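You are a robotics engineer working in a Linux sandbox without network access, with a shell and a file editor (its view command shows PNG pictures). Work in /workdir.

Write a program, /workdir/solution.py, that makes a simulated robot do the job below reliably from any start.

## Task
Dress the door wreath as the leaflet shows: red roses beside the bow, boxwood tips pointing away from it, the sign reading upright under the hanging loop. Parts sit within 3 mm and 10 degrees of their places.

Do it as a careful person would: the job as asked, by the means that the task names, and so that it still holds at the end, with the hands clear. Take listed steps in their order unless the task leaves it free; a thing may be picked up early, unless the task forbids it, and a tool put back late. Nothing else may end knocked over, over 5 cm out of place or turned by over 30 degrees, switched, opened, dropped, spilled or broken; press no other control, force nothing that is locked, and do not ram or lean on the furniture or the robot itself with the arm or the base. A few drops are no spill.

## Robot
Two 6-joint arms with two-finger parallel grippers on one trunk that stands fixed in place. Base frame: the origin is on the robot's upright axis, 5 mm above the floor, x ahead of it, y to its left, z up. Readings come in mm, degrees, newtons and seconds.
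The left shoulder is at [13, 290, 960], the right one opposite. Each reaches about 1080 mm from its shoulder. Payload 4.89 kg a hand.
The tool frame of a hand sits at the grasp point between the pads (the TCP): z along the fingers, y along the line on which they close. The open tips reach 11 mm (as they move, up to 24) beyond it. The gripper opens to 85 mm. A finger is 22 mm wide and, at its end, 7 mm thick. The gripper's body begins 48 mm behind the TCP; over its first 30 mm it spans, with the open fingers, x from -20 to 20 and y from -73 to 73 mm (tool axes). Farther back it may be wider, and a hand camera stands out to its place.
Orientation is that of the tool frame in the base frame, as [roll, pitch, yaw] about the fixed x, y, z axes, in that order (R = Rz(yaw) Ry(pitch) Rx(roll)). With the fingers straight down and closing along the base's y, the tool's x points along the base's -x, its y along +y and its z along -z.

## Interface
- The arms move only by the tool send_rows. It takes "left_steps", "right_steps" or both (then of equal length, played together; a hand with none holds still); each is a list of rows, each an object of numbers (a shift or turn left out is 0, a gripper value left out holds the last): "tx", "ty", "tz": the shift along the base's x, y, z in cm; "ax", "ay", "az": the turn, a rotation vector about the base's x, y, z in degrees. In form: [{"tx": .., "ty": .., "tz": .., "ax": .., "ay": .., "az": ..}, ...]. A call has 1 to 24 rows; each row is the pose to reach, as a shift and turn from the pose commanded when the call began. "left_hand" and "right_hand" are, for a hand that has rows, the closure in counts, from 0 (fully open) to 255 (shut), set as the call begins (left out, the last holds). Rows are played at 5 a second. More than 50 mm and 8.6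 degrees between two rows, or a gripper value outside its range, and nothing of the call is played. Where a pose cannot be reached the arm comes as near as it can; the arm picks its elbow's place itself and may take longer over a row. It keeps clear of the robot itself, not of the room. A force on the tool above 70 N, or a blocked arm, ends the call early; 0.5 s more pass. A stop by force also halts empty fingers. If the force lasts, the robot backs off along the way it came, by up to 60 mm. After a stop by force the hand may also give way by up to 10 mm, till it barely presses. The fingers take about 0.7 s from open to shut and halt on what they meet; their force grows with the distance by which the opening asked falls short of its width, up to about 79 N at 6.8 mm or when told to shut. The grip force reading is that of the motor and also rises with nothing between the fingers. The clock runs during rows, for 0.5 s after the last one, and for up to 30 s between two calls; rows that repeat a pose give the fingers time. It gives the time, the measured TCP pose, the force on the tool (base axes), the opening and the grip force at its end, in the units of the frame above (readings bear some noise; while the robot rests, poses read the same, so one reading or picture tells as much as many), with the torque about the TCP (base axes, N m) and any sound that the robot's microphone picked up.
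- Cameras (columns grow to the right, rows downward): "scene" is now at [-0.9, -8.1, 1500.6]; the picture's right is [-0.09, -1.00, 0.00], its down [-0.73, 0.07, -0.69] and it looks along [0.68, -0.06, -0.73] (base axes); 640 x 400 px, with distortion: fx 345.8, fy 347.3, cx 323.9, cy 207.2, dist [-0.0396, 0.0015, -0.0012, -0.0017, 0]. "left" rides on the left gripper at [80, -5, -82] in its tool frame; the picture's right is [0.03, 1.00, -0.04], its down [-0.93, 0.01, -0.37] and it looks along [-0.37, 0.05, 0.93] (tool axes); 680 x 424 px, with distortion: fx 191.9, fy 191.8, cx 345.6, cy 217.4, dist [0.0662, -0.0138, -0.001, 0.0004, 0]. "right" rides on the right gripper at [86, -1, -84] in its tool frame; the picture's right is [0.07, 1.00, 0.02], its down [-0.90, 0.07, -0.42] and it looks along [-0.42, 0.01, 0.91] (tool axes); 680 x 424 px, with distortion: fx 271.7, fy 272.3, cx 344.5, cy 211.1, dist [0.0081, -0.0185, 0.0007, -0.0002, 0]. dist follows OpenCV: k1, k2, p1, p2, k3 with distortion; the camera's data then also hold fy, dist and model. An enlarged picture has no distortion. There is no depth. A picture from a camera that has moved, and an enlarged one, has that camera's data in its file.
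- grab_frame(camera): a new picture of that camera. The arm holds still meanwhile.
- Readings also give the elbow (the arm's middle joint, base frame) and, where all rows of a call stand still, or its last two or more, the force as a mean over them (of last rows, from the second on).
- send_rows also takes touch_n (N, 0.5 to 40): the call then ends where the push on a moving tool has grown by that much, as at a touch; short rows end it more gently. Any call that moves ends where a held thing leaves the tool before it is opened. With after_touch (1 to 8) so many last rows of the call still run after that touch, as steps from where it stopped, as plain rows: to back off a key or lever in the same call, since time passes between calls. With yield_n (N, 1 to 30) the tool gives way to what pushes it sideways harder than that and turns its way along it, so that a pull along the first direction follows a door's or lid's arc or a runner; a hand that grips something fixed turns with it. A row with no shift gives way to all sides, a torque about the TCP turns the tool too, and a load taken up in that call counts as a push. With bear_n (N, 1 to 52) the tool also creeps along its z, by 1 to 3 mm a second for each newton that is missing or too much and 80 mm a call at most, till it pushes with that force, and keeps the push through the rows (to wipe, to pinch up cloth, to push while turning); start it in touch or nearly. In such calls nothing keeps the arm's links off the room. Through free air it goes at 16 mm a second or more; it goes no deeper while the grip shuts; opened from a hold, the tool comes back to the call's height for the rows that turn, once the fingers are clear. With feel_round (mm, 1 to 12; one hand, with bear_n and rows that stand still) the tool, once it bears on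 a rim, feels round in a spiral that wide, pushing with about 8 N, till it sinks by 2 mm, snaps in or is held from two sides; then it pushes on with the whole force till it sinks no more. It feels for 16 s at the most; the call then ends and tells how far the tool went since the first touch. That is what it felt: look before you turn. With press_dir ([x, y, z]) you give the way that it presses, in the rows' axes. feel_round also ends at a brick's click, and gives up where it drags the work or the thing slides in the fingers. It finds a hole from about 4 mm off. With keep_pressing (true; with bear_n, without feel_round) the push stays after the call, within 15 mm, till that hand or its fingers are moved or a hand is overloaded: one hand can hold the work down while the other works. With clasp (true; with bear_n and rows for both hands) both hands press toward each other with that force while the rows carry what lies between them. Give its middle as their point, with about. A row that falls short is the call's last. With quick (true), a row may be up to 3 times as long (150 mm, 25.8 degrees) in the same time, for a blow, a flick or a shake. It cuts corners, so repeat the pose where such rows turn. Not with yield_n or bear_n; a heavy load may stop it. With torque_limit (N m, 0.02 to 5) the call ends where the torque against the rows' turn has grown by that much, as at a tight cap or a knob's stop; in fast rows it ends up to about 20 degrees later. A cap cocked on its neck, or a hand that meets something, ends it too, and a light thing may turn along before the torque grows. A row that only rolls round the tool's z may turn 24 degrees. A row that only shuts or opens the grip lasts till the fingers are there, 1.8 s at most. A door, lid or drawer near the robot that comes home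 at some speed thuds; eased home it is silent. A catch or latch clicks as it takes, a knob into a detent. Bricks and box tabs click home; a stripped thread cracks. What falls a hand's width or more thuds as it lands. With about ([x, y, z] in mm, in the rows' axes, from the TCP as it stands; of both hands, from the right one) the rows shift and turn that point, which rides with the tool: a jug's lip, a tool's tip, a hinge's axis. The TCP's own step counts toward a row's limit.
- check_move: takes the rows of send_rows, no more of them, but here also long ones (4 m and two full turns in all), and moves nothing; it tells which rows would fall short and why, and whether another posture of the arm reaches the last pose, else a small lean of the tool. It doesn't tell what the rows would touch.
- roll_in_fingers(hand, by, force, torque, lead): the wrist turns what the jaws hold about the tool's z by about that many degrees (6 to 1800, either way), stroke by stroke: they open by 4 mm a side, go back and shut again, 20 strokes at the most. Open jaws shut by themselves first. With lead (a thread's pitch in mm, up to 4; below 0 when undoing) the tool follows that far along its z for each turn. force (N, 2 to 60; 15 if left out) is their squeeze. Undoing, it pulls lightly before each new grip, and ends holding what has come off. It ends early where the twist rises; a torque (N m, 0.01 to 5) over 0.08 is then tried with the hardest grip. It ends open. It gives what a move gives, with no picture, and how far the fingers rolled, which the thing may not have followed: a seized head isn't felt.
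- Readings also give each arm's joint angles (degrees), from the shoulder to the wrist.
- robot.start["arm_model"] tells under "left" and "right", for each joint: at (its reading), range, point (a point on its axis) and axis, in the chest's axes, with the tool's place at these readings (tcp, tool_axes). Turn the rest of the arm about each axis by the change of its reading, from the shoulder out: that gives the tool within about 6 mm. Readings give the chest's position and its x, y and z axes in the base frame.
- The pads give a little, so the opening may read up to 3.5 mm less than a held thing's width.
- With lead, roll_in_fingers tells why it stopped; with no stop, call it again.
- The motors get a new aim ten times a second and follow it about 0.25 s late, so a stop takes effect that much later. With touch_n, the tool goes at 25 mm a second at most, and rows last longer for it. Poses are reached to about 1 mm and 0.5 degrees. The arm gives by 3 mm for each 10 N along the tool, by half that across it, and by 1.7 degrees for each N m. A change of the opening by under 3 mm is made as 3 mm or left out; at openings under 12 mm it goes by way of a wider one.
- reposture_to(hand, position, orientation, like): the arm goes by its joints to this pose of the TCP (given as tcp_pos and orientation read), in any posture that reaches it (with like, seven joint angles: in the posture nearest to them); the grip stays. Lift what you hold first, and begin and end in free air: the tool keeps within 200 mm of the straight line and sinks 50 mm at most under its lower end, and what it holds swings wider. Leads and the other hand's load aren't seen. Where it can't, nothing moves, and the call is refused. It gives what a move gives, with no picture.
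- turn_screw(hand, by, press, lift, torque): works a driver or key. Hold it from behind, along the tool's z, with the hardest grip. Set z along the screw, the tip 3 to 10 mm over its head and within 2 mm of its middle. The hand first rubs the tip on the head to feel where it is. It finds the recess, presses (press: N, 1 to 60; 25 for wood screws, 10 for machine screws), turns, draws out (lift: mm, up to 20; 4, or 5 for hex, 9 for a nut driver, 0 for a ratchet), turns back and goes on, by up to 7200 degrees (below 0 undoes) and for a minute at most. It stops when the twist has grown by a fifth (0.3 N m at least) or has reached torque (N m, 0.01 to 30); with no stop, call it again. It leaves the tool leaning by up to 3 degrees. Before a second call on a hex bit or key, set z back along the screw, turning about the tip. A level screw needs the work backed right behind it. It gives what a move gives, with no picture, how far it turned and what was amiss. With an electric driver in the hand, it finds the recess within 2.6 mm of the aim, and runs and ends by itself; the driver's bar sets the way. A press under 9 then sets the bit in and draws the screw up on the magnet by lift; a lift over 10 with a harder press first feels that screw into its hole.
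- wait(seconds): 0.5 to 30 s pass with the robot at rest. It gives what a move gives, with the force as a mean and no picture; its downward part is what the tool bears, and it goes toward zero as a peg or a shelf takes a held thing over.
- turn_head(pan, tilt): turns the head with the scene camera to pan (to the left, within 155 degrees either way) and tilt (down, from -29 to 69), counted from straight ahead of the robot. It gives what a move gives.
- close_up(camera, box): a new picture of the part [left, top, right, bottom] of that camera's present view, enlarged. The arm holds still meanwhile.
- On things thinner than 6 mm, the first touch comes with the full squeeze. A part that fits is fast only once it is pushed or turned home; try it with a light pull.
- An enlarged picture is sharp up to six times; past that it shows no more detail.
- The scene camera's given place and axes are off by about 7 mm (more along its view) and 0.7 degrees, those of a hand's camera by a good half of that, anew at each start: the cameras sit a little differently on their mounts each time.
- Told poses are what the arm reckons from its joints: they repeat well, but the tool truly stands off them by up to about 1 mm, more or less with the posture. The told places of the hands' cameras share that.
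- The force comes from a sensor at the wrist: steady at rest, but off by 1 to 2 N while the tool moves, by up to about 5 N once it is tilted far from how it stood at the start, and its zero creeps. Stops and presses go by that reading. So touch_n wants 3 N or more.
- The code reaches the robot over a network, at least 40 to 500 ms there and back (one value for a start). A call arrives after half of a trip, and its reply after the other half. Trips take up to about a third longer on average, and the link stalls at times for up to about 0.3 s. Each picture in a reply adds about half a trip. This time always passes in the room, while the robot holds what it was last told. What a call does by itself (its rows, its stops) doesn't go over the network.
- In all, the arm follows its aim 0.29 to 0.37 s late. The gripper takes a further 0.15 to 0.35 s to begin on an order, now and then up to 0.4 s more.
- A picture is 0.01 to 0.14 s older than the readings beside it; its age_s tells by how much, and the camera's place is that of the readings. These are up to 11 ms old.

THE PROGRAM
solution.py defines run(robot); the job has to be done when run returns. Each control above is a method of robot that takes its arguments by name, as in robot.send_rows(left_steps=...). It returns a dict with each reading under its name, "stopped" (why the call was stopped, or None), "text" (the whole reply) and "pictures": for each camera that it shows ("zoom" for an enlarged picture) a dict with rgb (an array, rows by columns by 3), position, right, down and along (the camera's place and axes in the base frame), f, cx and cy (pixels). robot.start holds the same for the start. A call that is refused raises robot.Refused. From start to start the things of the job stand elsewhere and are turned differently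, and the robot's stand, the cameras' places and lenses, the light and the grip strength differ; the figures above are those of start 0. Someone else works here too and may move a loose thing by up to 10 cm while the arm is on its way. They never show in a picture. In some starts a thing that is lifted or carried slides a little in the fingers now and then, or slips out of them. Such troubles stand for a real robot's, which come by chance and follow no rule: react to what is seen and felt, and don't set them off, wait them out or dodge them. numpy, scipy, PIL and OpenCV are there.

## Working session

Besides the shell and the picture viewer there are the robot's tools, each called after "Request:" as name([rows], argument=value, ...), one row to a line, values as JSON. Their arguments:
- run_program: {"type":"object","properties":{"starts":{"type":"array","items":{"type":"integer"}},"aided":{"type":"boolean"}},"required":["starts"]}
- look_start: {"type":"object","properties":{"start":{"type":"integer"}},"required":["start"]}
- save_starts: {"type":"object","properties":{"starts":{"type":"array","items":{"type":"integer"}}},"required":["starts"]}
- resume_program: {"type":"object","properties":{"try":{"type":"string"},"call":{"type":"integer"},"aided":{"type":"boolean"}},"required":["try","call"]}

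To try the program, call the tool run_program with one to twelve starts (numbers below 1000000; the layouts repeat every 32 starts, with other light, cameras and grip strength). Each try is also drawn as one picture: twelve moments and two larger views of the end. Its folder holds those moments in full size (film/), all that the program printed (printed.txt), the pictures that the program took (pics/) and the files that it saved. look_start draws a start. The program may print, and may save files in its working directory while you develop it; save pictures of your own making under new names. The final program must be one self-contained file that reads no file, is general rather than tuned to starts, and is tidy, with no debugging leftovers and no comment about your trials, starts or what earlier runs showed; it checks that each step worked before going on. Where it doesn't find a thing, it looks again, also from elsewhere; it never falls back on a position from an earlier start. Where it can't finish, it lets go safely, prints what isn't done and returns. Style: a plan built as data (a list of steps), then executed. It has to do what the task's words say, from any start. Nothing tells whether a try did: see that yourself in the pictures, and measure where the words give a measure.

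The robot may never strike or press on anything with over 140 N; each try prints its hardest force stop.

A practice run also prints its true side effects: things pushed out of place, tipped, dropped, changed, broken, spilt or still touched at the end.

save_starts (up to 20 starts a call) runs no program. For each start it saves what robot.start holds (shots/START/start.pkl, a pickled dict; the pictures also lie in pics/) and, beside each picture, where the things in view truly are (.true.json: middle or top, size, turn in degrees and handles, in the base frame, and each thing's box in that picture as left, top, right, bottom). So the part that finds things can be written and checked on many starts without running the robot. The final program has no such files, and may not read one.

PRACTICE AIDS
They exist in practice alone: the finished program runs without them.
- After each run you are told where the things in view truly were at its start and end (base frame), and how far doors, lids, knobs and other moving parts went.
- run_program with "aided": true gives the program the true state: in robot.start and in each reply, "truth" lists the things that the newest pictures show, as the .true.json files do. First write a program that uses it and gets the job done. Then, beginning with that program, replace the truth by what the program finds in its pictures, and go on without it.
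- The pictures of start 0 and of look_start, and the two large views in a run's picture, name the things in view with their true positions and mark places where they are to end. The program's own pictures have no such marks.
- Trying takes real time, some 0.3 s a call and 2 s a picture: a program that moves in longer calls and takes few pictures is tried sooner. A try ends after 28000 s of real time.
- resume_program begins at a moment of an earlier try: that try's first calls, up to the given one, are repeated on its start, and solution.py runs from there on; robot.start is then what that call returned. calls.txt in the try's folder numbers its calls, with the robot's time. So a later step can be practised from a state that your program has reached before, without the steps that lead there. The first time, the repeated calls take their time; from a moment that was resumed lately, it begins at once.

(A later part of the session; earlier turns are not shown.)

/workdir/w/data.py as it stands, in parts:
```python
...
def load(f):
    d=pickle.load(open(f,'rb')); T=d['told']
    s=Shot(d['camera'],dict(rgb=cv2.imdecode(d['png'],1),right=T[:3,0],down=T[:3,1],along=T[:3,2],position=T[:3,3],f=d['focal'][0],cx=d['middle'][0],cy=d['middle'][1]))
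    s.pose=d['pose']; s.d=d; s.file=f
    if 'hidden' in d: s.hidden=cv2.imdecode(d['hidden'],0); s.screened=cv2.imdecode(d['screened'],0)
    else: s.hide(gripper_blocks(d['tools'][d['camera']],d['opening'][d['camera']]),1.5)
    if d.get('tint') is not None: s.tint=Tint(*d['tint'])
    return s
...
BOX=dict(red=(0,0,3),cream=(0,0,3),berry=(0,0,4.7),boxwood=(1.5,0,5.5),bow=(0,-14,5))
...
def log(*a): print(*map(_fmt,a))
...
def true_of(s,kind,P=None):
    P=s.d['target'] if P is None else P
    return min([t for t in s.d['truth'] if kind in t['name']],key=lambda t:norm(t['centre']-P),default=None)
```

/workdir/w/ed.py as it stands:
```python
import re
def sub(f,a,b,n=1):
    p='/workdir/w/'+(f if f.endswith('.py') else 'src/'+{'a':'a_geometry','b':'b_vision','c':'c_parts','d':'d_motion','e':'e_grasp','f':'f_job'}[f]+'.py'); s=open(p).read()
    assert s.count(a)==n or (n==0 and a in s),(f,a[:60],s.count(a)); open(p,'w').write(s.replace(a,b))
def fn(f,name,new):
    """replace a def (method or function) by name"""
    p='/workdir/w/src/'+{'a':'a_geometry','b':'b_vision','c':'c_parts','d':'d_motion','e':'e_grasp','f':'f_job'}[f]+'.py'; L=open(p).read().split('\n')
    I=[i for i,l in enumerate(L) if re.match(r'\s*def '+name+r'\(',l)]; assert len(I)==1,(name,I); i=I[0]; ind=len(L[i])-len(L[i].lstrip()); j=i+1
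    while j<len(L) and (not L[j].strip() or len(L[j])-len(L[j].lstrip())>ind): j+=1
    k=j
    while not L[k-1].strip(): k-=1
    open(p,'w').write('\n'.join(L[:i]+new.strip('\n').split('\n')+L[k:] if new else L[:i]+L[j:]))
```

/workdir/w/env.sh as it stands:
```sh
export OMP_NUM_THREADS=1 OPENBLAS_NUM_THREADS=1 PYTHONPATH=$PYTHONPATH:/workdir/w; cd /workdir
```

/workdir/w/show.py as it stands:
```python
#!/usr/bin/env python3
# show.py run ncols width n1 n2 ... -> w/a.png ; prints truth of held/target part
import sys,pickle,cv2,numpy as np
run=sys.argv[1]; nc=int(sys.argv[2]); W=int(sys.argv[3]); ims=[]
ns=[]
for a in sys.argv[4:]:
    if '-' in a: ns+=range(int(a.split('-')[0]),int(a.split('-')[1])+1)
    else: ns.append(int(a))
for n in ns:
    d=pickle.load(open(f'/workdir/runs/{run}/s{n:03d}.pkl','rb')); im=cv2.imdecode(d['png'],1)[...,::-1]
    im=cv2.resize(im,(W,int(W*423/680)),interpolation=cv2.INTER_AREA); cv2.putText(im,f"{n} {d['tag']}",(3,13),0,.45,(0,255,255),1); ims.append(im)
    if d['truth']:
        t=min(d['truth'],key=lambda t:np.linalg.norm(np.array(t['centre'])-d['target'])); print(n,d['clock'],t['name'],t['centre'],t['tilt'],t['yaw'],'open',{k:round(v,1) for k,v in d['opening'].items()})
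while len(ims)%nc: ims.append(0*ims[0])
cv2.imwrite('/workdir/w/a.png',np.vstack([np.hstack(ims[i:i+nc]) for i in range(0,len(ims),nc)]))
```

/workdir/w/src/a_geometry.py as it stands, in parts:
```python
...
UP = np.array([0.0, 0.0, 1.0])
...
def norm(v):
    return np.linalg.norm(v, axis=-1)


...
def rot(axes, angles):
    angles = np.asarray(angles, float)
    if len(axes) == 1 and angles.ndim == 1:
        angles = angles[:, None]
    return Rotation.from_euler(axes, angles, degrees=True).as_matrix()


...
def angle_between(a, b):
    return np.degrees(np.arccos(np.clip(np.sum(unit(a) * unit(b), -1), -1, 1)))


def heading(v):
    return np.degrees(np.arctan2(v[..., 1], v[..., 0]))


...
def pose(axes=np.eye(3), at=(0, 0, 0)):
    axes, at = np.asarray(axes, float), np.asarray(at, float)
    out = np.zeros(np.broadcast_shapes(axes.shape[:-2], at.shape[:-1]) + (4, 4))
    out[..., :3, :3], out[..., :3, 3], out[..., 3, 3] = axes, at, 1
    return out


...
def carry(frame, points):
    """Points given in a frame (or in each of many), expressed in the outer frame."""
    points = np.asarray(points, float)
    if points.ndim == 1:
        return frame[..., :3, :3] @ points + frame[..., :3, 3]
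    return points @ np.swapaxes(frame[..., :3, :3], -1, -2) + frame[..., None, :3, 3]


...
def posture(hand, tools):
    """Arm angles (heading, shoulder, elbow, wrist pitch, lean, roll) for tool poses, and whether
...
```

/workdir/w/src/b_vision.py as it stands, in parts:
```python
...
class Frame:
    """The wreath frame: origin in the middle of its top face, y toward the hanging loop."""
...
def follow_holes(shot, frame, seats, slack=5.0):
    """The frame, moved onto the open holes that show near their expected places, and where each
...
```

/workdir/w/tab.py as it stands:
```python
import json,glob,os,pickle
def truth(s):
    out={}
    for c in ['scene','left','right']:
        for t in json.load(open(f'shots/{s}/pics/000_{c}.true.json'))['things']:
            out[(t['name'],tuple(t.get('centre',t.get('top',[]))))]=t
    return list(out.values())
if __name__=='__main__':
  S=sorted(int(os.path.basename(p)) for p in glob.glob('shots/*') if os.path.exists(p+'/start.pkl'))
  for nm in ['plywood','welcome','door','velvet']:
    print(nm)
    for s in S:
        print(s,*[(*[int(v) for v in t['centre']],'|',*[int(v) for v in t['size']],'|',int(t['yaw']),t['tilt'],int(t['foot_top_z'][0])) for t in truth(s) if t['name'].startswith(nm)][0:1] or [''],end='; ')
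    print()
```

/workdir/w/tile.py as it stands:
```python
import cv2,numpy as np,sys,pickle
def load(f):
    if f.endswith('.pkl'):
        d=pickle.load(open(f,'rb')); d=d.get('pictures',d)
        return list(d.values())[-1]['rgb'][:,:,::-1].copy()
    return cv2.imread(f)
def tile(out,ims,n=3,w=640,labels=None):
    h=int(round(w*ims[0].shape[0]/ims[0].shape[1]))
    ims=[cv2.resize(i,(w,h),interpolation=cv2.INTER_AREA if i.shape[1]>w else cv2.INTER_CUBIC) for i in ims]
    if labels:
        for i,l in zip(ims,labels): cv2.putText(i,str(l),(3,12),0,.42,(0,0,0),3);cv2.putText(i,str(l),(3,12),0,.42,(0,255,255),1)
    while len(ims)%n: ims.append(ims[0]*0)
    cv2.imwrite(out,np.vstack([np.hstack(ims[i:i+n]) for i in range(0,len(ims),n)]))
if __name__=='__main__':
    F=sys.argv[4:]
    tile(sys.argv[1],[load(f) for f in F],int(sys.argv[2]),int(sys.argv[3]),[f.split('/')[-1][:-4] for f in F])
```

View /workdir/runs/017_start50/film.png

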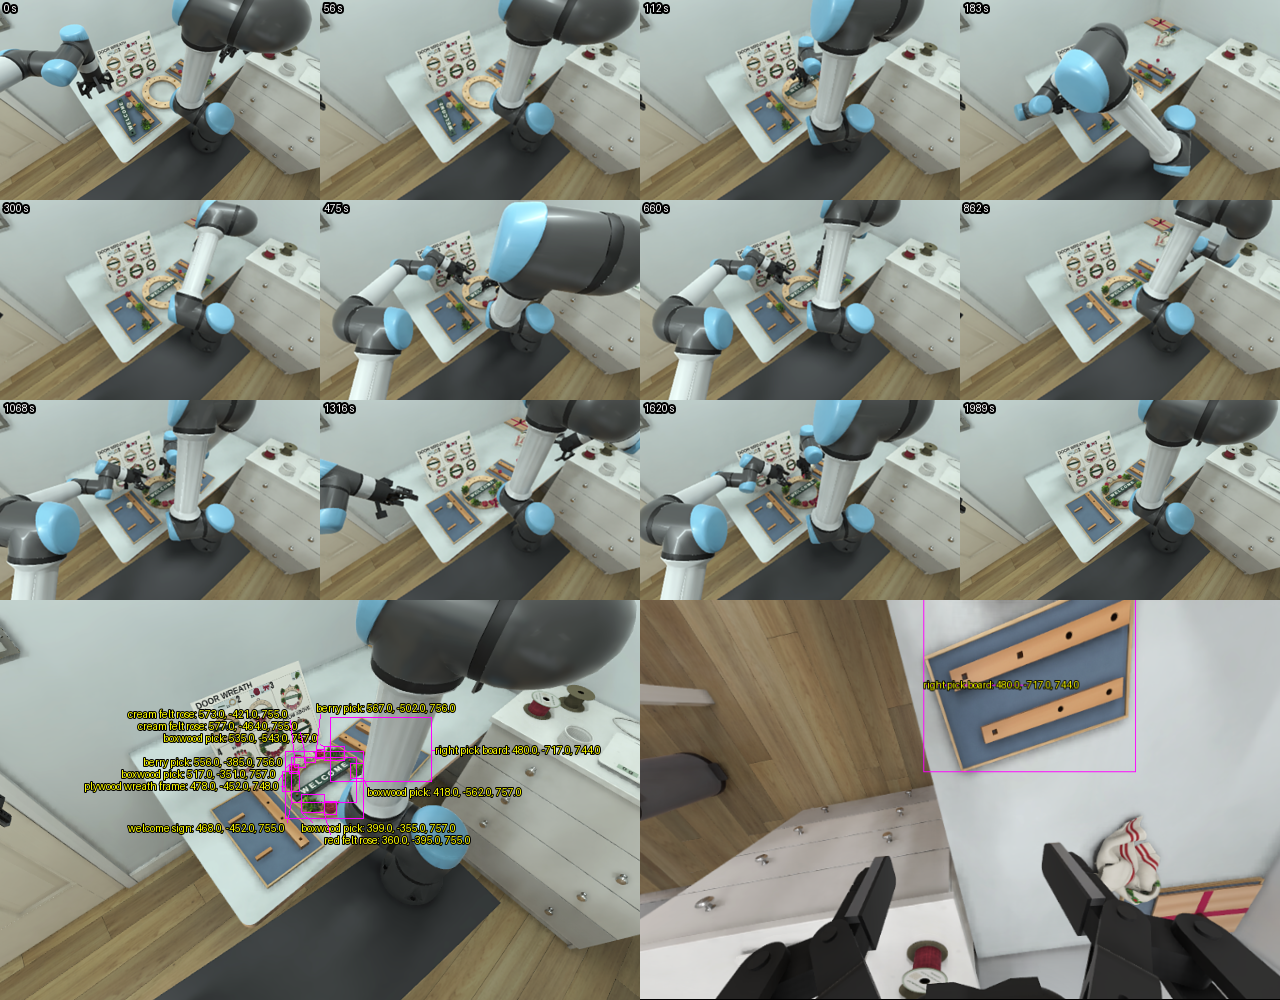

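```bash
. /workdir/w/env.sh; cat > w/t_seat.py <<'E'
# errors at each sight_seat picture: held part vs truth, seen hole vs truth
import data; from data import *
data.log=lambda *a:None
a,b=(map(int,sys.argv[2:4]) if len(sys.argv)>2 else (0,999))
for f in sorted(glob.glob(f'/workdir/runs/{sys.argv[1]}/s[0-9]*.pkl'))[a:b]:
    d=pickle.load(open(f,'rb'))
    if d['tag']!='sight_seat' or d['grasp']['name']=='sign': continue
    s=load(f); g=d['grasp']; F=Frame(*d['frame']); T=d['tools'][g['hand']]; W=T@g['held']; c=carry(W,F.scale*np.array(BOX[g['name']])); t=true_of(s,g['name'],c); tf=true_of(s,'frame')
    seat=min(HOLES,key=lambda h:norm(F.seat(h)[:3,3]-d['target'])); G,H=follow_holes(s,F,[h for h in HOLES if h.name not in d['seated']])
    TF=tf and Frame(pose(rot('z',tf['yaw']),tf['centre'])@pose(at=(0,-15.6*F.scale,0)),F.scale)
    log(f[-7:-4],seat.name[:14],g['hand'],'held',t and c-t['centre'],t and [angle_between(W[:3,2],UP),t['tilt']],'hole',len(H),seat in H and tf and (H[seat]-TF.seat(seat)[:3,3])[:2],'q',posture(g['hand'],T)[0][0,2:].round().astype(int))
E
python w/t_seat.py 017_start50; python w/show.py 017_start50 4 340 167 174 186 222 >/dev/null
```

```text
046 bow right held [-10.2 -0.3 -0.3] [0.2 2] hole 2 [0.9 -0.8] q [147 22 9 -18]
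061 right red rose right held [-0.2 0.2 -1.5] [0.1 0] hole 1 [0.6 0.1] q [144 0 0 5]
076 left red rose right held [-0.6 -0.0 -0.5] [0.3 0] hole 0 False q [142 8 -10 52]
078 left red rose right held [-0.4 0.5 -0.4] [0.3 0] hole 1 [0.3 0.1] q [140 10 -8 37]
093 lower left box right held [-1.3 0.0 0.2] [0.1 3] hole 1 [0.2 0.6] q [140 0 9 54]
100 lower right bo right held [0.7 -0.5 -0.3] [0.0 1] hole 2 [1.4 -0.7] q [142 -9 6 23]
115 lower left box right held [0.3 0.3 -0.7] [0.4 0] hole 1 [0.1 -0.4] q [137 1 -1 44]
130 upper left box right held [1.0 -0.3 -1.1] [0.5 1] hole 3 [0.9 -0.5] q [133 -16 4 -20]
167 upper right bo right held [-3.6 -3.5 0.6] [0.3 2] hole 1 [0.5 0.3] q [121 0 1 68]
174 upper right bo right held [0.3 0.6 -0.9] [0.1 0] hole 1 [0.6 -0.1] q [119 0 0 67]
186 upper right bo right held [-3.2 -1.8 0.1] [0.3 6] hole 4 [0.8 0.6] q [125 -12 10 66]
222 upper right bo right held [0.2 0.6 -1.2] [0.1 0] hole 1 [0.7 0.3] q [120 -1 0 67]
237 left berries right held [-0.3 0.1 -0.9] [0.1 0] hole 2 [0.9 -0.5] q [122 0 0 -13]
252 right berries right held [0.2 0.2 -0.9] [0.2 0] hole 1 [1.1 1.4] q [119 0 -1 59]
267 left cream ros right held [-0.5 0.1 -0.3] [0.0 0] hole 2 [0.6 1.0] q [116 1 1 -8]
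282 right cream ro right held [-0.2 0.2 -0.9] [0.2 0] hole 1 [0.2 1.0] q [118 0 0 -48]
```

View /workdir/w/a.png

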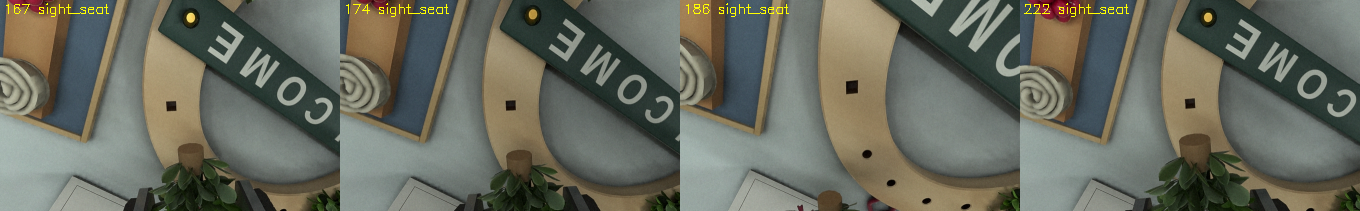

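```bash
. /workdir/w/env.sh; sed -i 's/if(\$5>3.5)printf "%s:f%.0f ",\$1,\$5/if($6>4.5)printf "%s:f%.0f ",$1,$6/' w/skim; python - <<'E'
from ed import *
sub('t_seat.py',",'q',posture(g['hand'],T)[0][0,2:].round().astype(int))",",'yaw',t and (heading(W[:3,0])-t['yaw']+180)%360-180,tf and heading(G.pose[:3,0])-tf['yaw'],'t',int(d['clock']))")
E
python w/t_seat.py 017_start50 | grep "bo" | cut -c1-120; w/skim '01[67]*' | sed -E 's/\|[^|]*\|//g'; cat runs/01[67]*/log.txt | grep -A1 "true held" | grep -v "^--" | paste - - | grep "boxw\|bow" | sed -E 's/.*tilt [0-9.]+ [0-9.]+ ([-0-9.]+).*(boxwood|bow).*/\2 \1/' | awk '{n[$1]++;s[$1]+=$2;q[$1]+=$2*$2}END{for(k in n)print k,n[k],s[k]/n[k],sqrt(q[k]/n[k]-(s[k]/n[k])^2)}'
```

```text
046 bow right held [-10.2 -0.3 -0.3] [0.2 2] hole 2 [0.9 -0.8] yaw 0.3 0.5 t 267
093 lower left box right held [-1.3 0.0 0.2] [0.1 3] hole 1 [0.2 0.6] yaw -5.4 0.2 t 571
100 lower right bo right held [0.7 -0.5 -0.3] [0.0 1] hole 2 [1.4 -0.7] yaw -1.6 0.5 t 644
115 lower left box right held [0.3 0.3 -0.7] [0.4 0] hole 1 [0.1 -0.4] yaw -1.7 0.5 t 739
130 upper left box right held [1.0 -0.3 -1.1] [0.5 1] hole 3 [0.9 -0.5] yaw 1.2 0.3 t 833
167 upper right bo right held [-3.6 -3.5 0.6] [0.3 2] hole 1 [0.5 0.3] yaw -3.0 0.3 t 1037
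174 upper right bo right held [0.3 0.6 -0.9] [0.1 0] hole 1 [0.6 -0.1] yaw -3.1 0.3 t 1106
186 upper right bo right held [-3.2 -1.8 0.1] [0.3 6] hole 4 [0.8 0.6] yaw 1.7 0.3 t 1238
222 upper right bo right held [0.2 0.6 -1.2] [0.1 0] hole 1 [0.7 0.3] yaw -1.3 0.2 t 1526
== 016_start56:  246:f17  791:f8  870:f10 878:f11 886:f11 893:f12 900:f12 945:f11 952:f11 960:f13 966:f11 973:f12  
== 016_start69:  907:f6   
== 016_start71:  
== 016_start79:   
== 016_start91:     1473:f11 1480:f11 
== 016_start95:   
== 017_start34: 1025:f9  
== 017_start50: 117:f11 126:f13 578:f16 586:f15 594:f15 603:f13 611:f16   1044:f16 1052:f16 1060:f16 1068:f16 1074:f16 1112:f13 1121:f12 1129:f15 1138:f13 1146:f15  1245:f15 1252:f15 1259:f15 1267:f15 1275:f14     1532:f13 1540:f12 1549:f12 1559:f6 
== 017_start51: 735:f6 
== 017_start54: 
== 017_start96:     
boxwood 49 -0.530612 1.81639
bow 10 -0.03 2.26982
```

```bash
. /workdir/w/env.sh; wc -l w/src/*.py 2>/dev/null || wc -l src/*.py; cat w/build.sh 2>/dev/null || cat build.sh; pwd
```

```text
   281 w/src/a_geometry.py
   337 w/src/b_vision.py
   465 w/src/c_parts.py
   345 w/src/d_motion.py
   311 w/src/e_grasp.py
   517 w/src/f_job.py
  2256 total
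#!/bin/bash
# with a dev file: development build; without: final build (dev-only lines stripped)
cd /workdir
if [ -n "$1" ]; then cat w/src/*.py w/devbase.py "$@" > solution.py; else cat w/src/*.py | grep -vE '^\s*(log|check_found|check_held|check_aim)\(|^\s*info = ' > solution.py; fi
python3 -m py_compile solution.py && python3 w/lint.py solution.py && wc -l solution.py
/workdir
```

```bash
. /workdir/w/env.sh; cat w/src/a_geometry.py
```

```text
"""Dress the door wreath as its leaflet shows.

The hand cameras are first calibrated on the holes of the wreath frame. Each part is then found
from several sides, picked up, measured in the fingers by the other hand's camera and lowered
into its place by feel. A pick that lies too far over is first laid down more upright.
Lengths are in mm, angles in degrees, poses are 4 x 4 matrices.
"""
from contextlib import suppress
from copy import copy
from dataclasses import dataclass
from functools import cached_property
from itertools import islice, product
from operator import itemgetter

import cv2
import numpy as np
from scipy import ndimage
from scipy.optimize import least_squares, minimize
from scipy.spatial import ConvexHull
from scipy.spatial.transform import Rotation

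# ------------------------------------------------------------------------------------ the plan


# Proportions of the kit; all of them are multiplied by the scale measured on the frame.
HOLE_CIRCLE, INNER_RADIUS, OUTER_RADIUS, FRAME_HEIGHT = 108.0, 87.0, 128.5, 17.0
PEG_X, PEG_Y, PEG_HEIGHT = 107.75, 7.2, 14.0
SIGN_LENGTH, SIGN_WIDTH, SIGN_THICKNESS = 243.0, 31.0, 7.8
LETTERS = [(-91.2, -66.1), (-57.5, -41.6), (-32.4, -18.0), (-9.7, 8.0), (16.8, 36.3), (45.4, 65.4),
           (75.0, 90.8)]
STEM_LENGTH, STEM_WIDTH = 13.9, 6.9
FELT_HEIGHT, RAIL_HEIGHT = 9.5, 22.5

CLUTTER_HEIGHT = 55.0  # the hands travel above this, clear of what lies on the table
DESK_HEIGHT = 760.0  # a usual desk, only to aim the first look; the true height is measured


@dataclass(frozen=True)
class Seat:
    """A place on the frame: the kind of part it takes, its angle from the frame's x axis (y points
    to the hanging loop), the turn of that part and the distance from the frame's middle."""
    name: str
    kind: str
    angle: float
    turn: float = 0.0
    radius: float = HOLE_CIRCLE


PLAN = [
    {"do": "find_frame", "says": "find the wreath frame"},
    {"do": "find_leaflet", "says": "find the leaflet's stand"},
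    {"do": "calibrate", "says": "calibrate the hand cameras"},
    {"do": "fit_parts", "says": "put the sign on its pegs", "seats": [
        Seat("sign", "sign", 90.0, radius=PEG_Y)]},
    {"do": "survey", "says": "look over the loose parts"},
    {"do": "fit_parts", "says": "fit the bow", "seats": [
        Seat("bow", "bow", 270.0)]},
    {"do": "fit_parts", "says": "fit the red roses beside the bow", "seats": [
        Seat("left red rose", "red", 234.65),
        Seat("right red rose", "red", 305.35)]},
    {"do": "fit_parts", "says": "fit the boxwood, tips away from the bow", "seats": [
        Seat("lower left boxwood", "boxwood", 207.5, 117.5),
        Seat("lower right boxwood", "boxwood", 332.5, 62.5),
        Seat("upper left boxwood", "boxwood", 146.5, 56.5),
        Seat("upper right boxwood", "boxwood", 33.5, 123.5)]},
    {"do": "fit_parts", "says": "fit the berries", "seats": [
        Seat("left berries", "berry", 120.0),
        Seat("right berries", "berry", 60.0)]},
    {"do": "fit_parts", "says": "fit the cream roses by the loop", "seats": [
        Seat("left cream rose", "cream", 100.7),
        Seat("right cream rose", "cream", 79.3)]},
    {"do": "check_wreath", "says": "check the finished wreath"},
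    {"do": "withdraw", "says": "take the hands away"},
]
SIGN_SEAT, *HOLES = [seat for step in PLAN for seat in step.get("seats", [])]


class Setback(Exception):
    """A move or a measurement did not work out; the step may be tried anew."""


class NoWay(Setback):
    """An arm cannot get where it is wanted; nothing has been touched."""


class Missing(Setback):
    """A part has been looked for all over the table."""


# ------------------------------------------------------------------------------------ geometry

UP = np.array([0.0, 0.0, 1.0])
TOOL_DOWN = np.diag([-1.0, 1.0, -1.0])
inv = np.linalg.inv


def norm(v):
    return np.linalg.norm(v, axis=-1)


def unit(v):
    v = np.asarray(v, float)
    return v / np.maximum(norm(v), 1e-9)[..., None]


def rot(axes, angles):
    angles = np.asarray(angles, float)
    if len(axes) == 1 and angles.ndim == 1:
        angles = angles[:, None]
    return Rotation.from_euler(axes, angles, degrees=True).as_matrix()


def turn(vector):
    return Rotation.from_rotvec(vector, degrees=True).as_matrix()


def turn_between(a, b):
    """The rotation vector, in the outer frame, that takes pose a to pose b."""
    change = b[..., :3, :3] @ np.swapaxes(a[..., :3, :3], -1, -2)
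    return Rotation.from_matrix(change).as_rotvec(degrees=True)


def angle_between(a, b):
    return np.degrees(np.arccos(np.clip(np.sum(unit(a) * unit(b), -1), -1, 1)))


def heading(v):
    return np.degrees(np.arctan2(v[..., 1], v[..., 0]))


def direction(azimuth, slant):
    """The unit vector that leans from the vertical by slant, toward azimuth."""
    a, s = np.broadcast_arrays(np.radians(azimuth), np.radians(slant))
    return np.stack([np.sin(s) * np.cos(a), np.sin(s) * np.sin(a), np.cos(s)], -1)


def pose(axes=np.eye(3), at=(0, 0, 0)):
    axes, at = np.asarray(axes, float), np.asarray(at, float)
    out = np.zeros(np.broadcast_shapes(axes.shape[:-2], at.shape[:-1]) + (4, 4))
    out[..., :3, :3], out[..., :3, 3], out[..., 3, 3] = axes, at, 1
    return out


def nudge(v):
    """The pose of a rotation vector followed by a shift."""
    return pose(turn(v[..., :3]), v[..., 3:6])


def swing(a, b):
    """The least rotation that takes direction a to direction b."""
    axis = unit(np.cross(a, b) + np.cross(a, (1e-7, 2e-7, 0)))
    return turn(axis * angle_between(a, b)[..., None])


def righted(frame):
    """A pose, turned about its origin till its z points up."""
    return pose(swing(frame[..., :3, 2], UP) @ frame[..., :3, :3], frame[..., :3, 3])


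def shifted(frame, by):
    return pose(frame[..., :3, :3], frame[..., :3, 3] + by)


def carry(frame, points):
    """Points given in a frame (or in each of many), expressed in the outer frame."""
    points = np.asarray(points, float)
    if points.ndim == 1:
        return frame[..., :3, :3] @ points + frame[..., :3, 3]
    return points @ np.swapaxes(frame[..., :3, :3], -1, -2) + frame[..., None, :3, 3]


def grid(*axes):
    return np.stack(np.meshgrid(*axes, indexing="ij"), -1).astype(float)


def disc(radius):
    size = 2 * int(round(radius)) + 1
    return cv2.getStructuringElement(cv2.MORPH_ELLIPSE, (size, size))


def planar_fit(model, seen, scaled=False):
    """The level pose (and scale) that best lays model points onto seen points."""
    a, b = model[:, 0] + 1j * model[:, 1], seen[:, 0] + 1j * seen[:, 1]
    factor = np.vdot(a - a.mean(), b - b.mean()) / np.vdot(a - a.mean(), a - a.mean())
    if not scaled:
        factor /= abs(factor)
    at = b.mean() - factor * a.mean()
    height = np.mean(seen[:, 2] - model[:, 2])
    return pose(rot("z", np.angle(factor, deg=True)), [at.real, at.imag, height]), abs(factor)


# ------------------------------------------------------------------------------------ the arms

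SIDE = {"left": 1, "right": -1}
OTHER = {"left": "right", "right": "left"}
UPPER_ARM, FOREARM, WRIST_OFFSET, WRIST_LINK, HAND_LENGTH = 425.0, 392.2, 134.0, 100.0, 242.0
FULL_OPENING = 85.0


def shoulder(hand):
    return np.array([60.0, 420.0 * SIDE[hand], 960.0])


def posture(hand, tools):
    """Arm angles (heading, shoulder, elbow, wrist pitch, lean, roll) for tool poses, and whether
    each lies well inside the joints' ranges and away from the singular postures."""
    tools = tools.reshape(-1, 4, 4)
    wrist = tools[:, :3, 3] - HAND_LENGTH * tools[:, :3, 2] - shoulder(hand)
    out = np.maximum(norm(wrist[:, :2]), WRIST_OFFSET + 1)
    facing = heading(wrist) + SIDE[hand] * np.degrees(np.arcsin(WRIST_OFFSET / out))
    m = rot("z", -facing) @ tools[:, :3, :3] @ TOOL_DOWN
    pitch = np.arctan2(m[:, 0, 2], m[:, 2, 2])
    lean = -np.arcsin(np.clip(m[:, 1, 2], -1, 1))
    roll = np.arctan2(m[:, 1, 0], m[:, 1, 1])
    x = np.sqrt(out ** 2 - WRIST_OFFSET ** 2) - WRIST_LINK * np.cos(pitch)
    z = wrist[:, 2] + WRIST_LINK * np.sin(pitch)
    cosine = (x * x + z * z - UPPER_ARM ** 2 - FOREARM ** 2) / (2 * UPPER_ARM * FOREARM)
    elbow = np.arccos(np.clip(cosine, -1, 1))
    lift = np.arctan2(x, z) - np.arctan2(FOREARM * np.sin(elbow),
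                                         UPPER_ARM + FOREARM * np.cos(elbow))
    q = np.column_stack([facing, np.degrees([lift, elbow, pitch, lean, roll]).T])
    fine = ((q[:, 2] > 7) & (q[:, 2] < 152) & (x > 140) & (abs(q[:, 3]) < 80)
            & (abs(q[:, 4]) < 66) & (abs(q[:, 5]) < 171))
    return q, fine


def arm_links(hand, q):
    """Tool poses for arm angles, and balls (middles, radii) that cover the arm's links."""
    ahead, aside = direction(q[:, 0], 90), SIDE[hand] * direction(q[:, 0] - 90, 90)
    root = shoulder(hand) + 0 * ahead
    elbow = root + UPPER_ARM * direction(q[:, 0], q[:, 1])
    cuff = elbow + FOREARM * direction(q[:, 0], q[:, 1] + q[:, 2])
    link = direction(q[:, 0], 90 + q[:, 3])
    bend = cuff + WRIST_OFFSET * aside
    axes = rot("z", q[:, 0]) @ rot("YXZ", q[:, 3:]) @ TOOL_DOWN
    tools = pose(axes, bend + WRIST_LINK * link + HAND_LENGTH * axes[:, :, 2])
    rods = [(root, root + 150 * aside, 75, 2), (root + 138 * aside, elbow + 138 * aside, 65, 5),
            (elbow, cuff, 50, 7), (cuff - 20 * aside, bend, 44, 3),
            (bend - 25 * link, bend + 50 * link, 46, 2)]
    middles = [a + (b - a) * t for a, b, _, n in rods for t in np.linspace(0, 1, n)]
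    return tools, np.stack(middles, 1), np.array([r for _, _, r, n in rods for _ in range(n)])


def tip_reach(opening):
    """How far the fingertips stand beyond the TCP at this opening."""
    return np.sqrt(57.0 ** 2 - (opening / 2 - 6.2) ** 2) - 33.0


def finger_balls(opening):
    tip, half = tip_reach(opening), opening / 2
    one = [(0, half + 4, tip - 9, 13), (0, half + 8, tip - 29, 14), (0, half + 14, tip - 48, 17)]
    return np.array([(x, side * y, z, r) for side in (1, -1) for x, y, z, r in one])


def body_balls(opening):
    """Balls (x, y, z, radius in the tool frame) over the knuckles, palm, wrist and camera."""
    knuckles = [(0, side * y, z, r) for side in (1, -1)
                for y, z, r in [(opening / 4 + 33, -48, 22), (48, -75, 25)]]
    return np.array(knuckles + [(0, 0, -72, 26), (0, 0, -105, 41), (0, 0, -140, 42),
                                (0, 0, -180, 42), (0, 0, -225, 45), (0, 0, -265, 46),
                                (87, 0, -94, 30), (55, 0, -118, 26)], float)


def finger_points(opening):
    """Points on the surface of both fingers, in the tool frame."""
    tip, half = tip_reach(opening), opening / 2
    sections = [(0, 10.5, 7), (7, 11, 12), (14, 11, 14), (24, 11, 14), (36, 11, 16), (48, 14, 27)]
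    return np.array([(x * wide, side * (half + y * thick), tip - back)
                     for back, wide, thick in sections for side in (1, -1)
                     for x, y in product((-1, 0, 1), (0, 1))])


def gripper_blocks(tool, opening):
    """Convex bodies that make up the fingers and the palm."""
    tip, half = tip_reach(opening), opening / 2
    sections = [(tip, 11, half, half + 7), (tip - 7, 11, half, half + 15),
                (tip - 38, 11, half, half + 16), (tip - 46, 20, half, half + 28), (-80, 20, 6, 73)]
    blocks = [[(x * wide, side * y, z) for z, wide, *ys in pair for x in (1, -1) for y in ys]
              for pair in zip(sections, sections[1:]) for side in (1, -1)]
    blocks.append(list(product((-20, 20), (-25, 25), (-46, -80))))
    return [carry(tool, corners) for corners in blocks]
```

```bash
. /workdir/w/env.sh; sed -n 1,270p w/src/f_job.py
```

```text
# ------------------------------------------------------------------------------------ the job


class Job:
    """The steps of the plan, and what they have found out so far."""
    TRIES_PER_PART = 6

    def __init__(self, robot):
        self.robot, self.arms = robot, Arms(robot)
        self.frame = self.grasp = self.hint = None
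        self.leaflet_shots, self.overview, self.failed = [], [], []
        self.seated, self.stations = {}, {}

    def hands_for(self, point):
        """Both hands, the one that reaches a point more easily first."""
        return sorted(SIDE, key=lambda hand: abs(norm((point - shoulder(hand))[:2]) - 560))

    def toward_robot(self, hand, point):
        return heading(shoulder(hand) - point)

    def open_holes(self):
        return [seat for seat in HOLES if seat not in self.seated]

    def seated_bodies(self, but=None):
        return [body for seat, shape in self.seated.items() if seat != but
                for body in shape.bodies(self.frame.seat(seat))]

    def planner(self):
        return Planner(self.arms, self.frame, self.overview, self.seated_bodies())

    def views(self, target, radius, distance, directions):
        """Pictures of a target from (azimuth, slant) pairs, counted from the robot's side."""
        shots = []
        for azimuth, slant in directions:
            for hand in self.hands_for(target):
                with suppress(NoWay):
                    shots.append(self.arms.look(
                        hand, target, radius, distance, self.toward_robot(hand, target) + azimuth,
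                        slant, avoid=[shot.pose[:3, 3] - target for shot in shots]))
                    break
        if len(shots) < max(len(directions) - 1, 1):
            raise NoWay("no camera can get a view")
        return shots

    # ---- finding the work

    def find_frame(self, step):
        """Find the ring from afar, then its holes from above."""
        arms = self.arms
        ahead = np.mean([arms.tool(hand)[:3, 3] for hand in SIDE], axis=0) * (1, 1, 0) + DESK_HEIGHT * UP
        shots = list(arms.lens.values())
        for pan in (-35, 35, 0, None):
            for score, middle in sorted((find_ring(shot, ahead, 550) for shot in shots),
                                        key=itemgetter(0), reverse=True):
                arms.room = Room(middle, middle[2] - FRAME_HEIGHT)
                for slant in (10, 25) if score > 0.03 else ():
                    with suppress(NoWay):
                        shot, = self.views(middle, 190, 390, [(0, slant)])
                        match = match_holes(shot, middle[2], HOLES)
                        if match:
                            self.frame = match[0]
                            return
            if pan is not None:
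                arms.state = self.robot.turn_head(pan=pan, tilt=45)
                shots = [Shot("scene", self.robot.grab_frame(camera="scene")["pictures"]["scene"])]
        raise Setback("no wreath frame in view")

    def find_leaflet(self, step):
        """The leaflet stands tall behind the frame, so the arms have to know where."""
        arms, hand = self.arms, self.hands_for(self.frame.middle)[0]
        for aside in (0, 30, -30):
            back = heading(self.frame.pose[:3, 1]) + aside
            target = self.frame.middle + 290 * direction(back, 90) + 110 * UP
            first = arms.look(hand, target, 300, 430, back + 168, 42)
            second = arms.look(hand, target, 300, 430, heading(first.pose[:3, 3] - target) + 24, 42)
            self.leaflet_shots = first, second
            arms.room.stand = find_stand(first, second, self.frame.table)
            if arms.room.stand:
                return
        raise Setback("the leaflet does not show")

    def calibrate(self, step):
        arms, sightings = self.arms, []
        arms.correction = {hand: np.eye(4) for hand in SIDE}
        views = [(0, 5, 330, 0, (0, 0)), (60, 28, 190, 100, (45, 0)), (0, 8, 150, 20, (0, -55)),
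                 (-60, 28, 190, -100, (-45, 0)), (0, 38, 230, 0, (0, 40))]
        for hand in self.hands_for(self.frame.middle):
            for azimuth, slant, distance, roll, aim in views:
                home = self.toward_robot(hand, self.frame.middle)
                target = self.frame.middle + rot("z", home + 90) @ [*aim, 0]
                shot = arms.look(hand, target, 170, distance, home + azimuth, slant, roll=roll)
                match = match_holes(shot, self.frame.middle[2], HOLES, scales=(0.75, 1.3))
                if match:
                    sightings.append((shot, *match[1:]))
                    self.frame = match[0]
        shots = {hand: [shot for shot, _, _ in sightings if shot.camera == hand] for hand in SIDE}
        if min(map(len, shots.values())) < 4:
            raise Setback("too few pictures show the frame's holes")
        correction, frame, miss = adjust_cameras(sightings, self.frame)
        log("calib", miss * 10, frame.middle, frame.scale * 100, frame.table, heading(frame.pose[:3, 0]))
        if miss > 0.35:
            raise Setback("the pictures of the frame disagree")
        arms.correction, self.frame = correction, frame
        for shot in (*shots["left"], *shots["right"], *self.leaflet_shots):
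            shot.pose = shot.told @ correction[shot.camera]
        arms.tint = {hand: measure_tint(shots[hand], frame) for hand in SIDE}
        arms.room.middle, arms.room.table = frame.middle, frame.table
        arms.room.stand = find_stand(*self.leaflet_shots, frame.table) or arms.room.stand

    def survey(self, step=None, wide=False):
        """Take overview pictures of the table on both sides of the frame."""
        if self.seated:
            self.refind_frame()
        across = self.arms.room.stand[0][:3, 0]
        back = np.cross(UP, across)
        shots = []
        places = [(-270, -20), (280, -20)] + wide * [(420, -120), (60, -130), (-330, -160), (0, 60)]
        for x, y in places:
            with suppress(NoWay):
                shots += self.views(self.arms.room.middle + x * across + y * back, 290, 380,
                                    [(0, 5), (self.arms.dice.uniform(-90, 90), 30)])
        if not shots:
            raise Setback("no overview of the table")
        for shot in shots:
            shot.hide(self.seated_bodies(), 4)
            shot.hide_horizon()
        self.overview = shots

    def refind_frame(self):
        """Look at the frame from above and follow it if it has been moved."""
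        for view in [(0, 5), (90, 25), (-90, 25)]:
            shot, = self.views(self.frame.middle, 250, 350, [view])
            sign = self.seated.get(SIGN_SEAT)
            frame = sign and frame_under_sign(sign, shot, self.frame)
            if not frame:
                match = match_holes(shot, self.frame.middle[2], self.open_holes())
                frame = match and Frame(match[0].pose, self.frame.scale)
            if frame:
                frame, holes = follow_holes(shot, frame, self.open_holes())
                log("frame", frame.middle - self.frame.middle, turn_between(self.frame.pose, frame.pose)[2], len(holes))
                self.frame = frame
                return
        raise Setback("the frame is not where it was")

    def examine(self, shape, guess):
        """Look at a part from several sides: (pose or None, pictures)."""
        middle = carry(guess, shape.middle)
        if shape.name == "sign":
            shots = self.views(middle, 160, 260, [(0, 0), (90, 32), (-90, 32)])
        else:
            shots = self.views(middle, shape.radius + 50, 190, [(110, 42), (0, 42), (-110, 42), (0, 0)])
        for shot in shots:
            shot.hide(self.seated_bodies(), 2)
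        if shape.name == "sign":
            return locate_sign(shape, shots, guess), shots
        return locate_pick(shape, shots, guess, self.frame.table), shots

    def guesses(self, shape):
        """Where a loose part of this kind may be: where it was just left, then what the last
        overview shows, then what a new and at last a wider overview shows."""
        spot = spot_sign if shape.name == "sign" else spot_picks
        hint, self.hint, tried = self.hint, None, []
        if hint is not None:
            yield hint
        for renew in (False, True):
            if renew:
                self.survey()
            untried = [guess for guess in spot(shape, self.overview, self.frame)
                       if all(norm((guess - other)[:2, 3]) > 25 for other in tried)]
            tried += untried[:2]
            yield from untried[:2]
        self.survey(wide=True)
        yield from spot(shape, self.overview, self.frame)

    def choose_part(self, shape, seats):
        """Find a loose part of this kind that can be taken: (grasp, the part's pose)."""
        if not self.overview:
            self.survey()
        for guess in self.guesses(shape):
            log("guess", shape.name, carry(guess, shape.middle))
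            with suppress(NoWay):
                where, shots = self.examine(shape, guess)
                if where is not None:
                    check_found(shape, where)
                    return self.planner().grasp(shape, where, shots, seats, self.failed), where
        raise Missing(f"no loose {shape.name} in view and within reach")

    # ---- handling a part

    def raise_hand(self, hand, shifts):
        """Leave the things on the table: by way of some shifts, then straight up."""
        arms = self.arms
        path = list(shifted(arms.tool(hand), np.array(shifts)))
        top = self.over(hand, path[-1])
        if arms.play(hand, path + straight(path[-1], top, 25)[1:]):
            arms.line(hand, self.over(hand, arms.tool(hand)), step=15)

    def back_out(self, hand):
        """Draw the open fingers out along their length, and raise the hand."""
        self.raise_hand(hand, [-by * self.arms.tool(hand)[:3, 2] for by in (7, 15, 25)])

    def over(self, hand, tool, opening=None):
        """A pose, raised till the hand and its load are above the things on the table."""
        opening = self.arms.opening(hand) if opening is None else opening
        balls = np.vstack([finger_balls(opening), body_balls(opening), self.arms.load[hand]])
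        lowest = np.min(carry(tool, balls[:, :3])[:, 2] - balls[:, 3])
        return shifted(tool, max(self.frame.table + CLUTTER_HEIGHT + 4 - lowest, 0) * UP)

    def aim(self, hand, goal, step=20.0):
        """Go straight to a pose, and once more if the arm has not quite got there."""
        for _ in range(2):
            stopped = self.arms.line(hand, goal, step, rest=2)
            if stopped:
                raise Setback(stopped)
            if norm((self.arms.tool(hand) - goal)[:3, 3]) < 0.3:
                return

    def feel_to(self, hand, goal, step, force):
        """Move straight on till the goal or a touch; gives the distance left."""
        stopped = self.arms.line(hand, goal, step, rest=1, touch_n=force)
        log("feel", (self.arms.tool(hand) - goal)[:3, 3], self.arms.force(hand), stopped)
        return norm((self.arms.tool(hand) - goal)[:3, 3])

    def still_there(self, hand, shape, where):
        """Whether the hand's camera shows a part where it was seen before."""
        shot = self.arms.shoot(hand, carry(where, shape.middle), shape.radius + 20)
        match = Match(shape, [shot], carry(where, shape.corners), 15)
        _, moved = climb(lambda v: match.score(shifted(where, np.clip(v, -8, 8))), 4 * np.eye(3)[:2], 60)
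        cover, better = (match.agreement(shifted(where, by))[0, 0] for by in (0, moved))
        log("hover", moved, cover * 100, better * 100)
        return cover > 0.45 and (norm(moved) < 4 or better < cover + 0.08)

    def pick(self, grasp, where):
        """Take a part that is still where it was seen, lift it and see that it came along."""
        arms, hand, shape = self.arms, grasp.hand, grasp.shape
        near, self.hint = backed(grasp.tool, 25), where
        self.failed.append(grasp.tool)
        if arms.clearance(hand, shifted(grasp.tool, np.array(grasp.lift)), low=True).min() < 0:
            arms.park(OTHER[hand])
        arms.go(hand, self.over(hand, near, grasp.opening), opening=grasp.opening, rest=4)
        if not self.still_there(hand, shape, where):
            raise Setback(f"the {shape.name} is no longer where it was seen")
        self.aim(hand, near)
        if self.feel_to(hand, grasp.tool, 4.0, 4.0) > 2.5:
            self.back_out(hand)
            raise Setback(f"the fingers met something on their way to the {shape.name}")
        self.grasp, arms.load[hand] = grasp, shape.balls(grasp.held)
        arms.grip(hand, 0.55 * grasp.width if shape.kind.soft else grasp.width - 4)
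        log("grip", grasp.width, arms.opening(hand), arms.state[hand + "_grasp_force"], arms.force(hand))
        self.raise_hand(hand, grasp.lift)
        if not arms.gripping(hand):
            self.forget_load()
            raise Setback(f"the {shape.name} did not come along")
        self.hint = None
        for picture in self.overview:
            picture.hide(shape.bodies(where), 5)

    def own_view(self):
        hand, shape = self.grasp.hand, self.grasp.shape
        middle = carry(self.arms.tool(hand) @ self.grasp.held, shape.middle)
        return self.arms.shoot(hand, middle, 2 * shape.radius, holder=hand)

    def forget_load(self):
        self.arms.load[self.grasp.hand], self.grasp = np.zeros((0, 4)), None

    def measure_sign(self):
        """Find how the sign sits in the fingers; the hand's own camera looks down on it."""
        return align_sign(self.grasp.shape, self.own_view(), self.grasp.held, Match.PINCHED)
```

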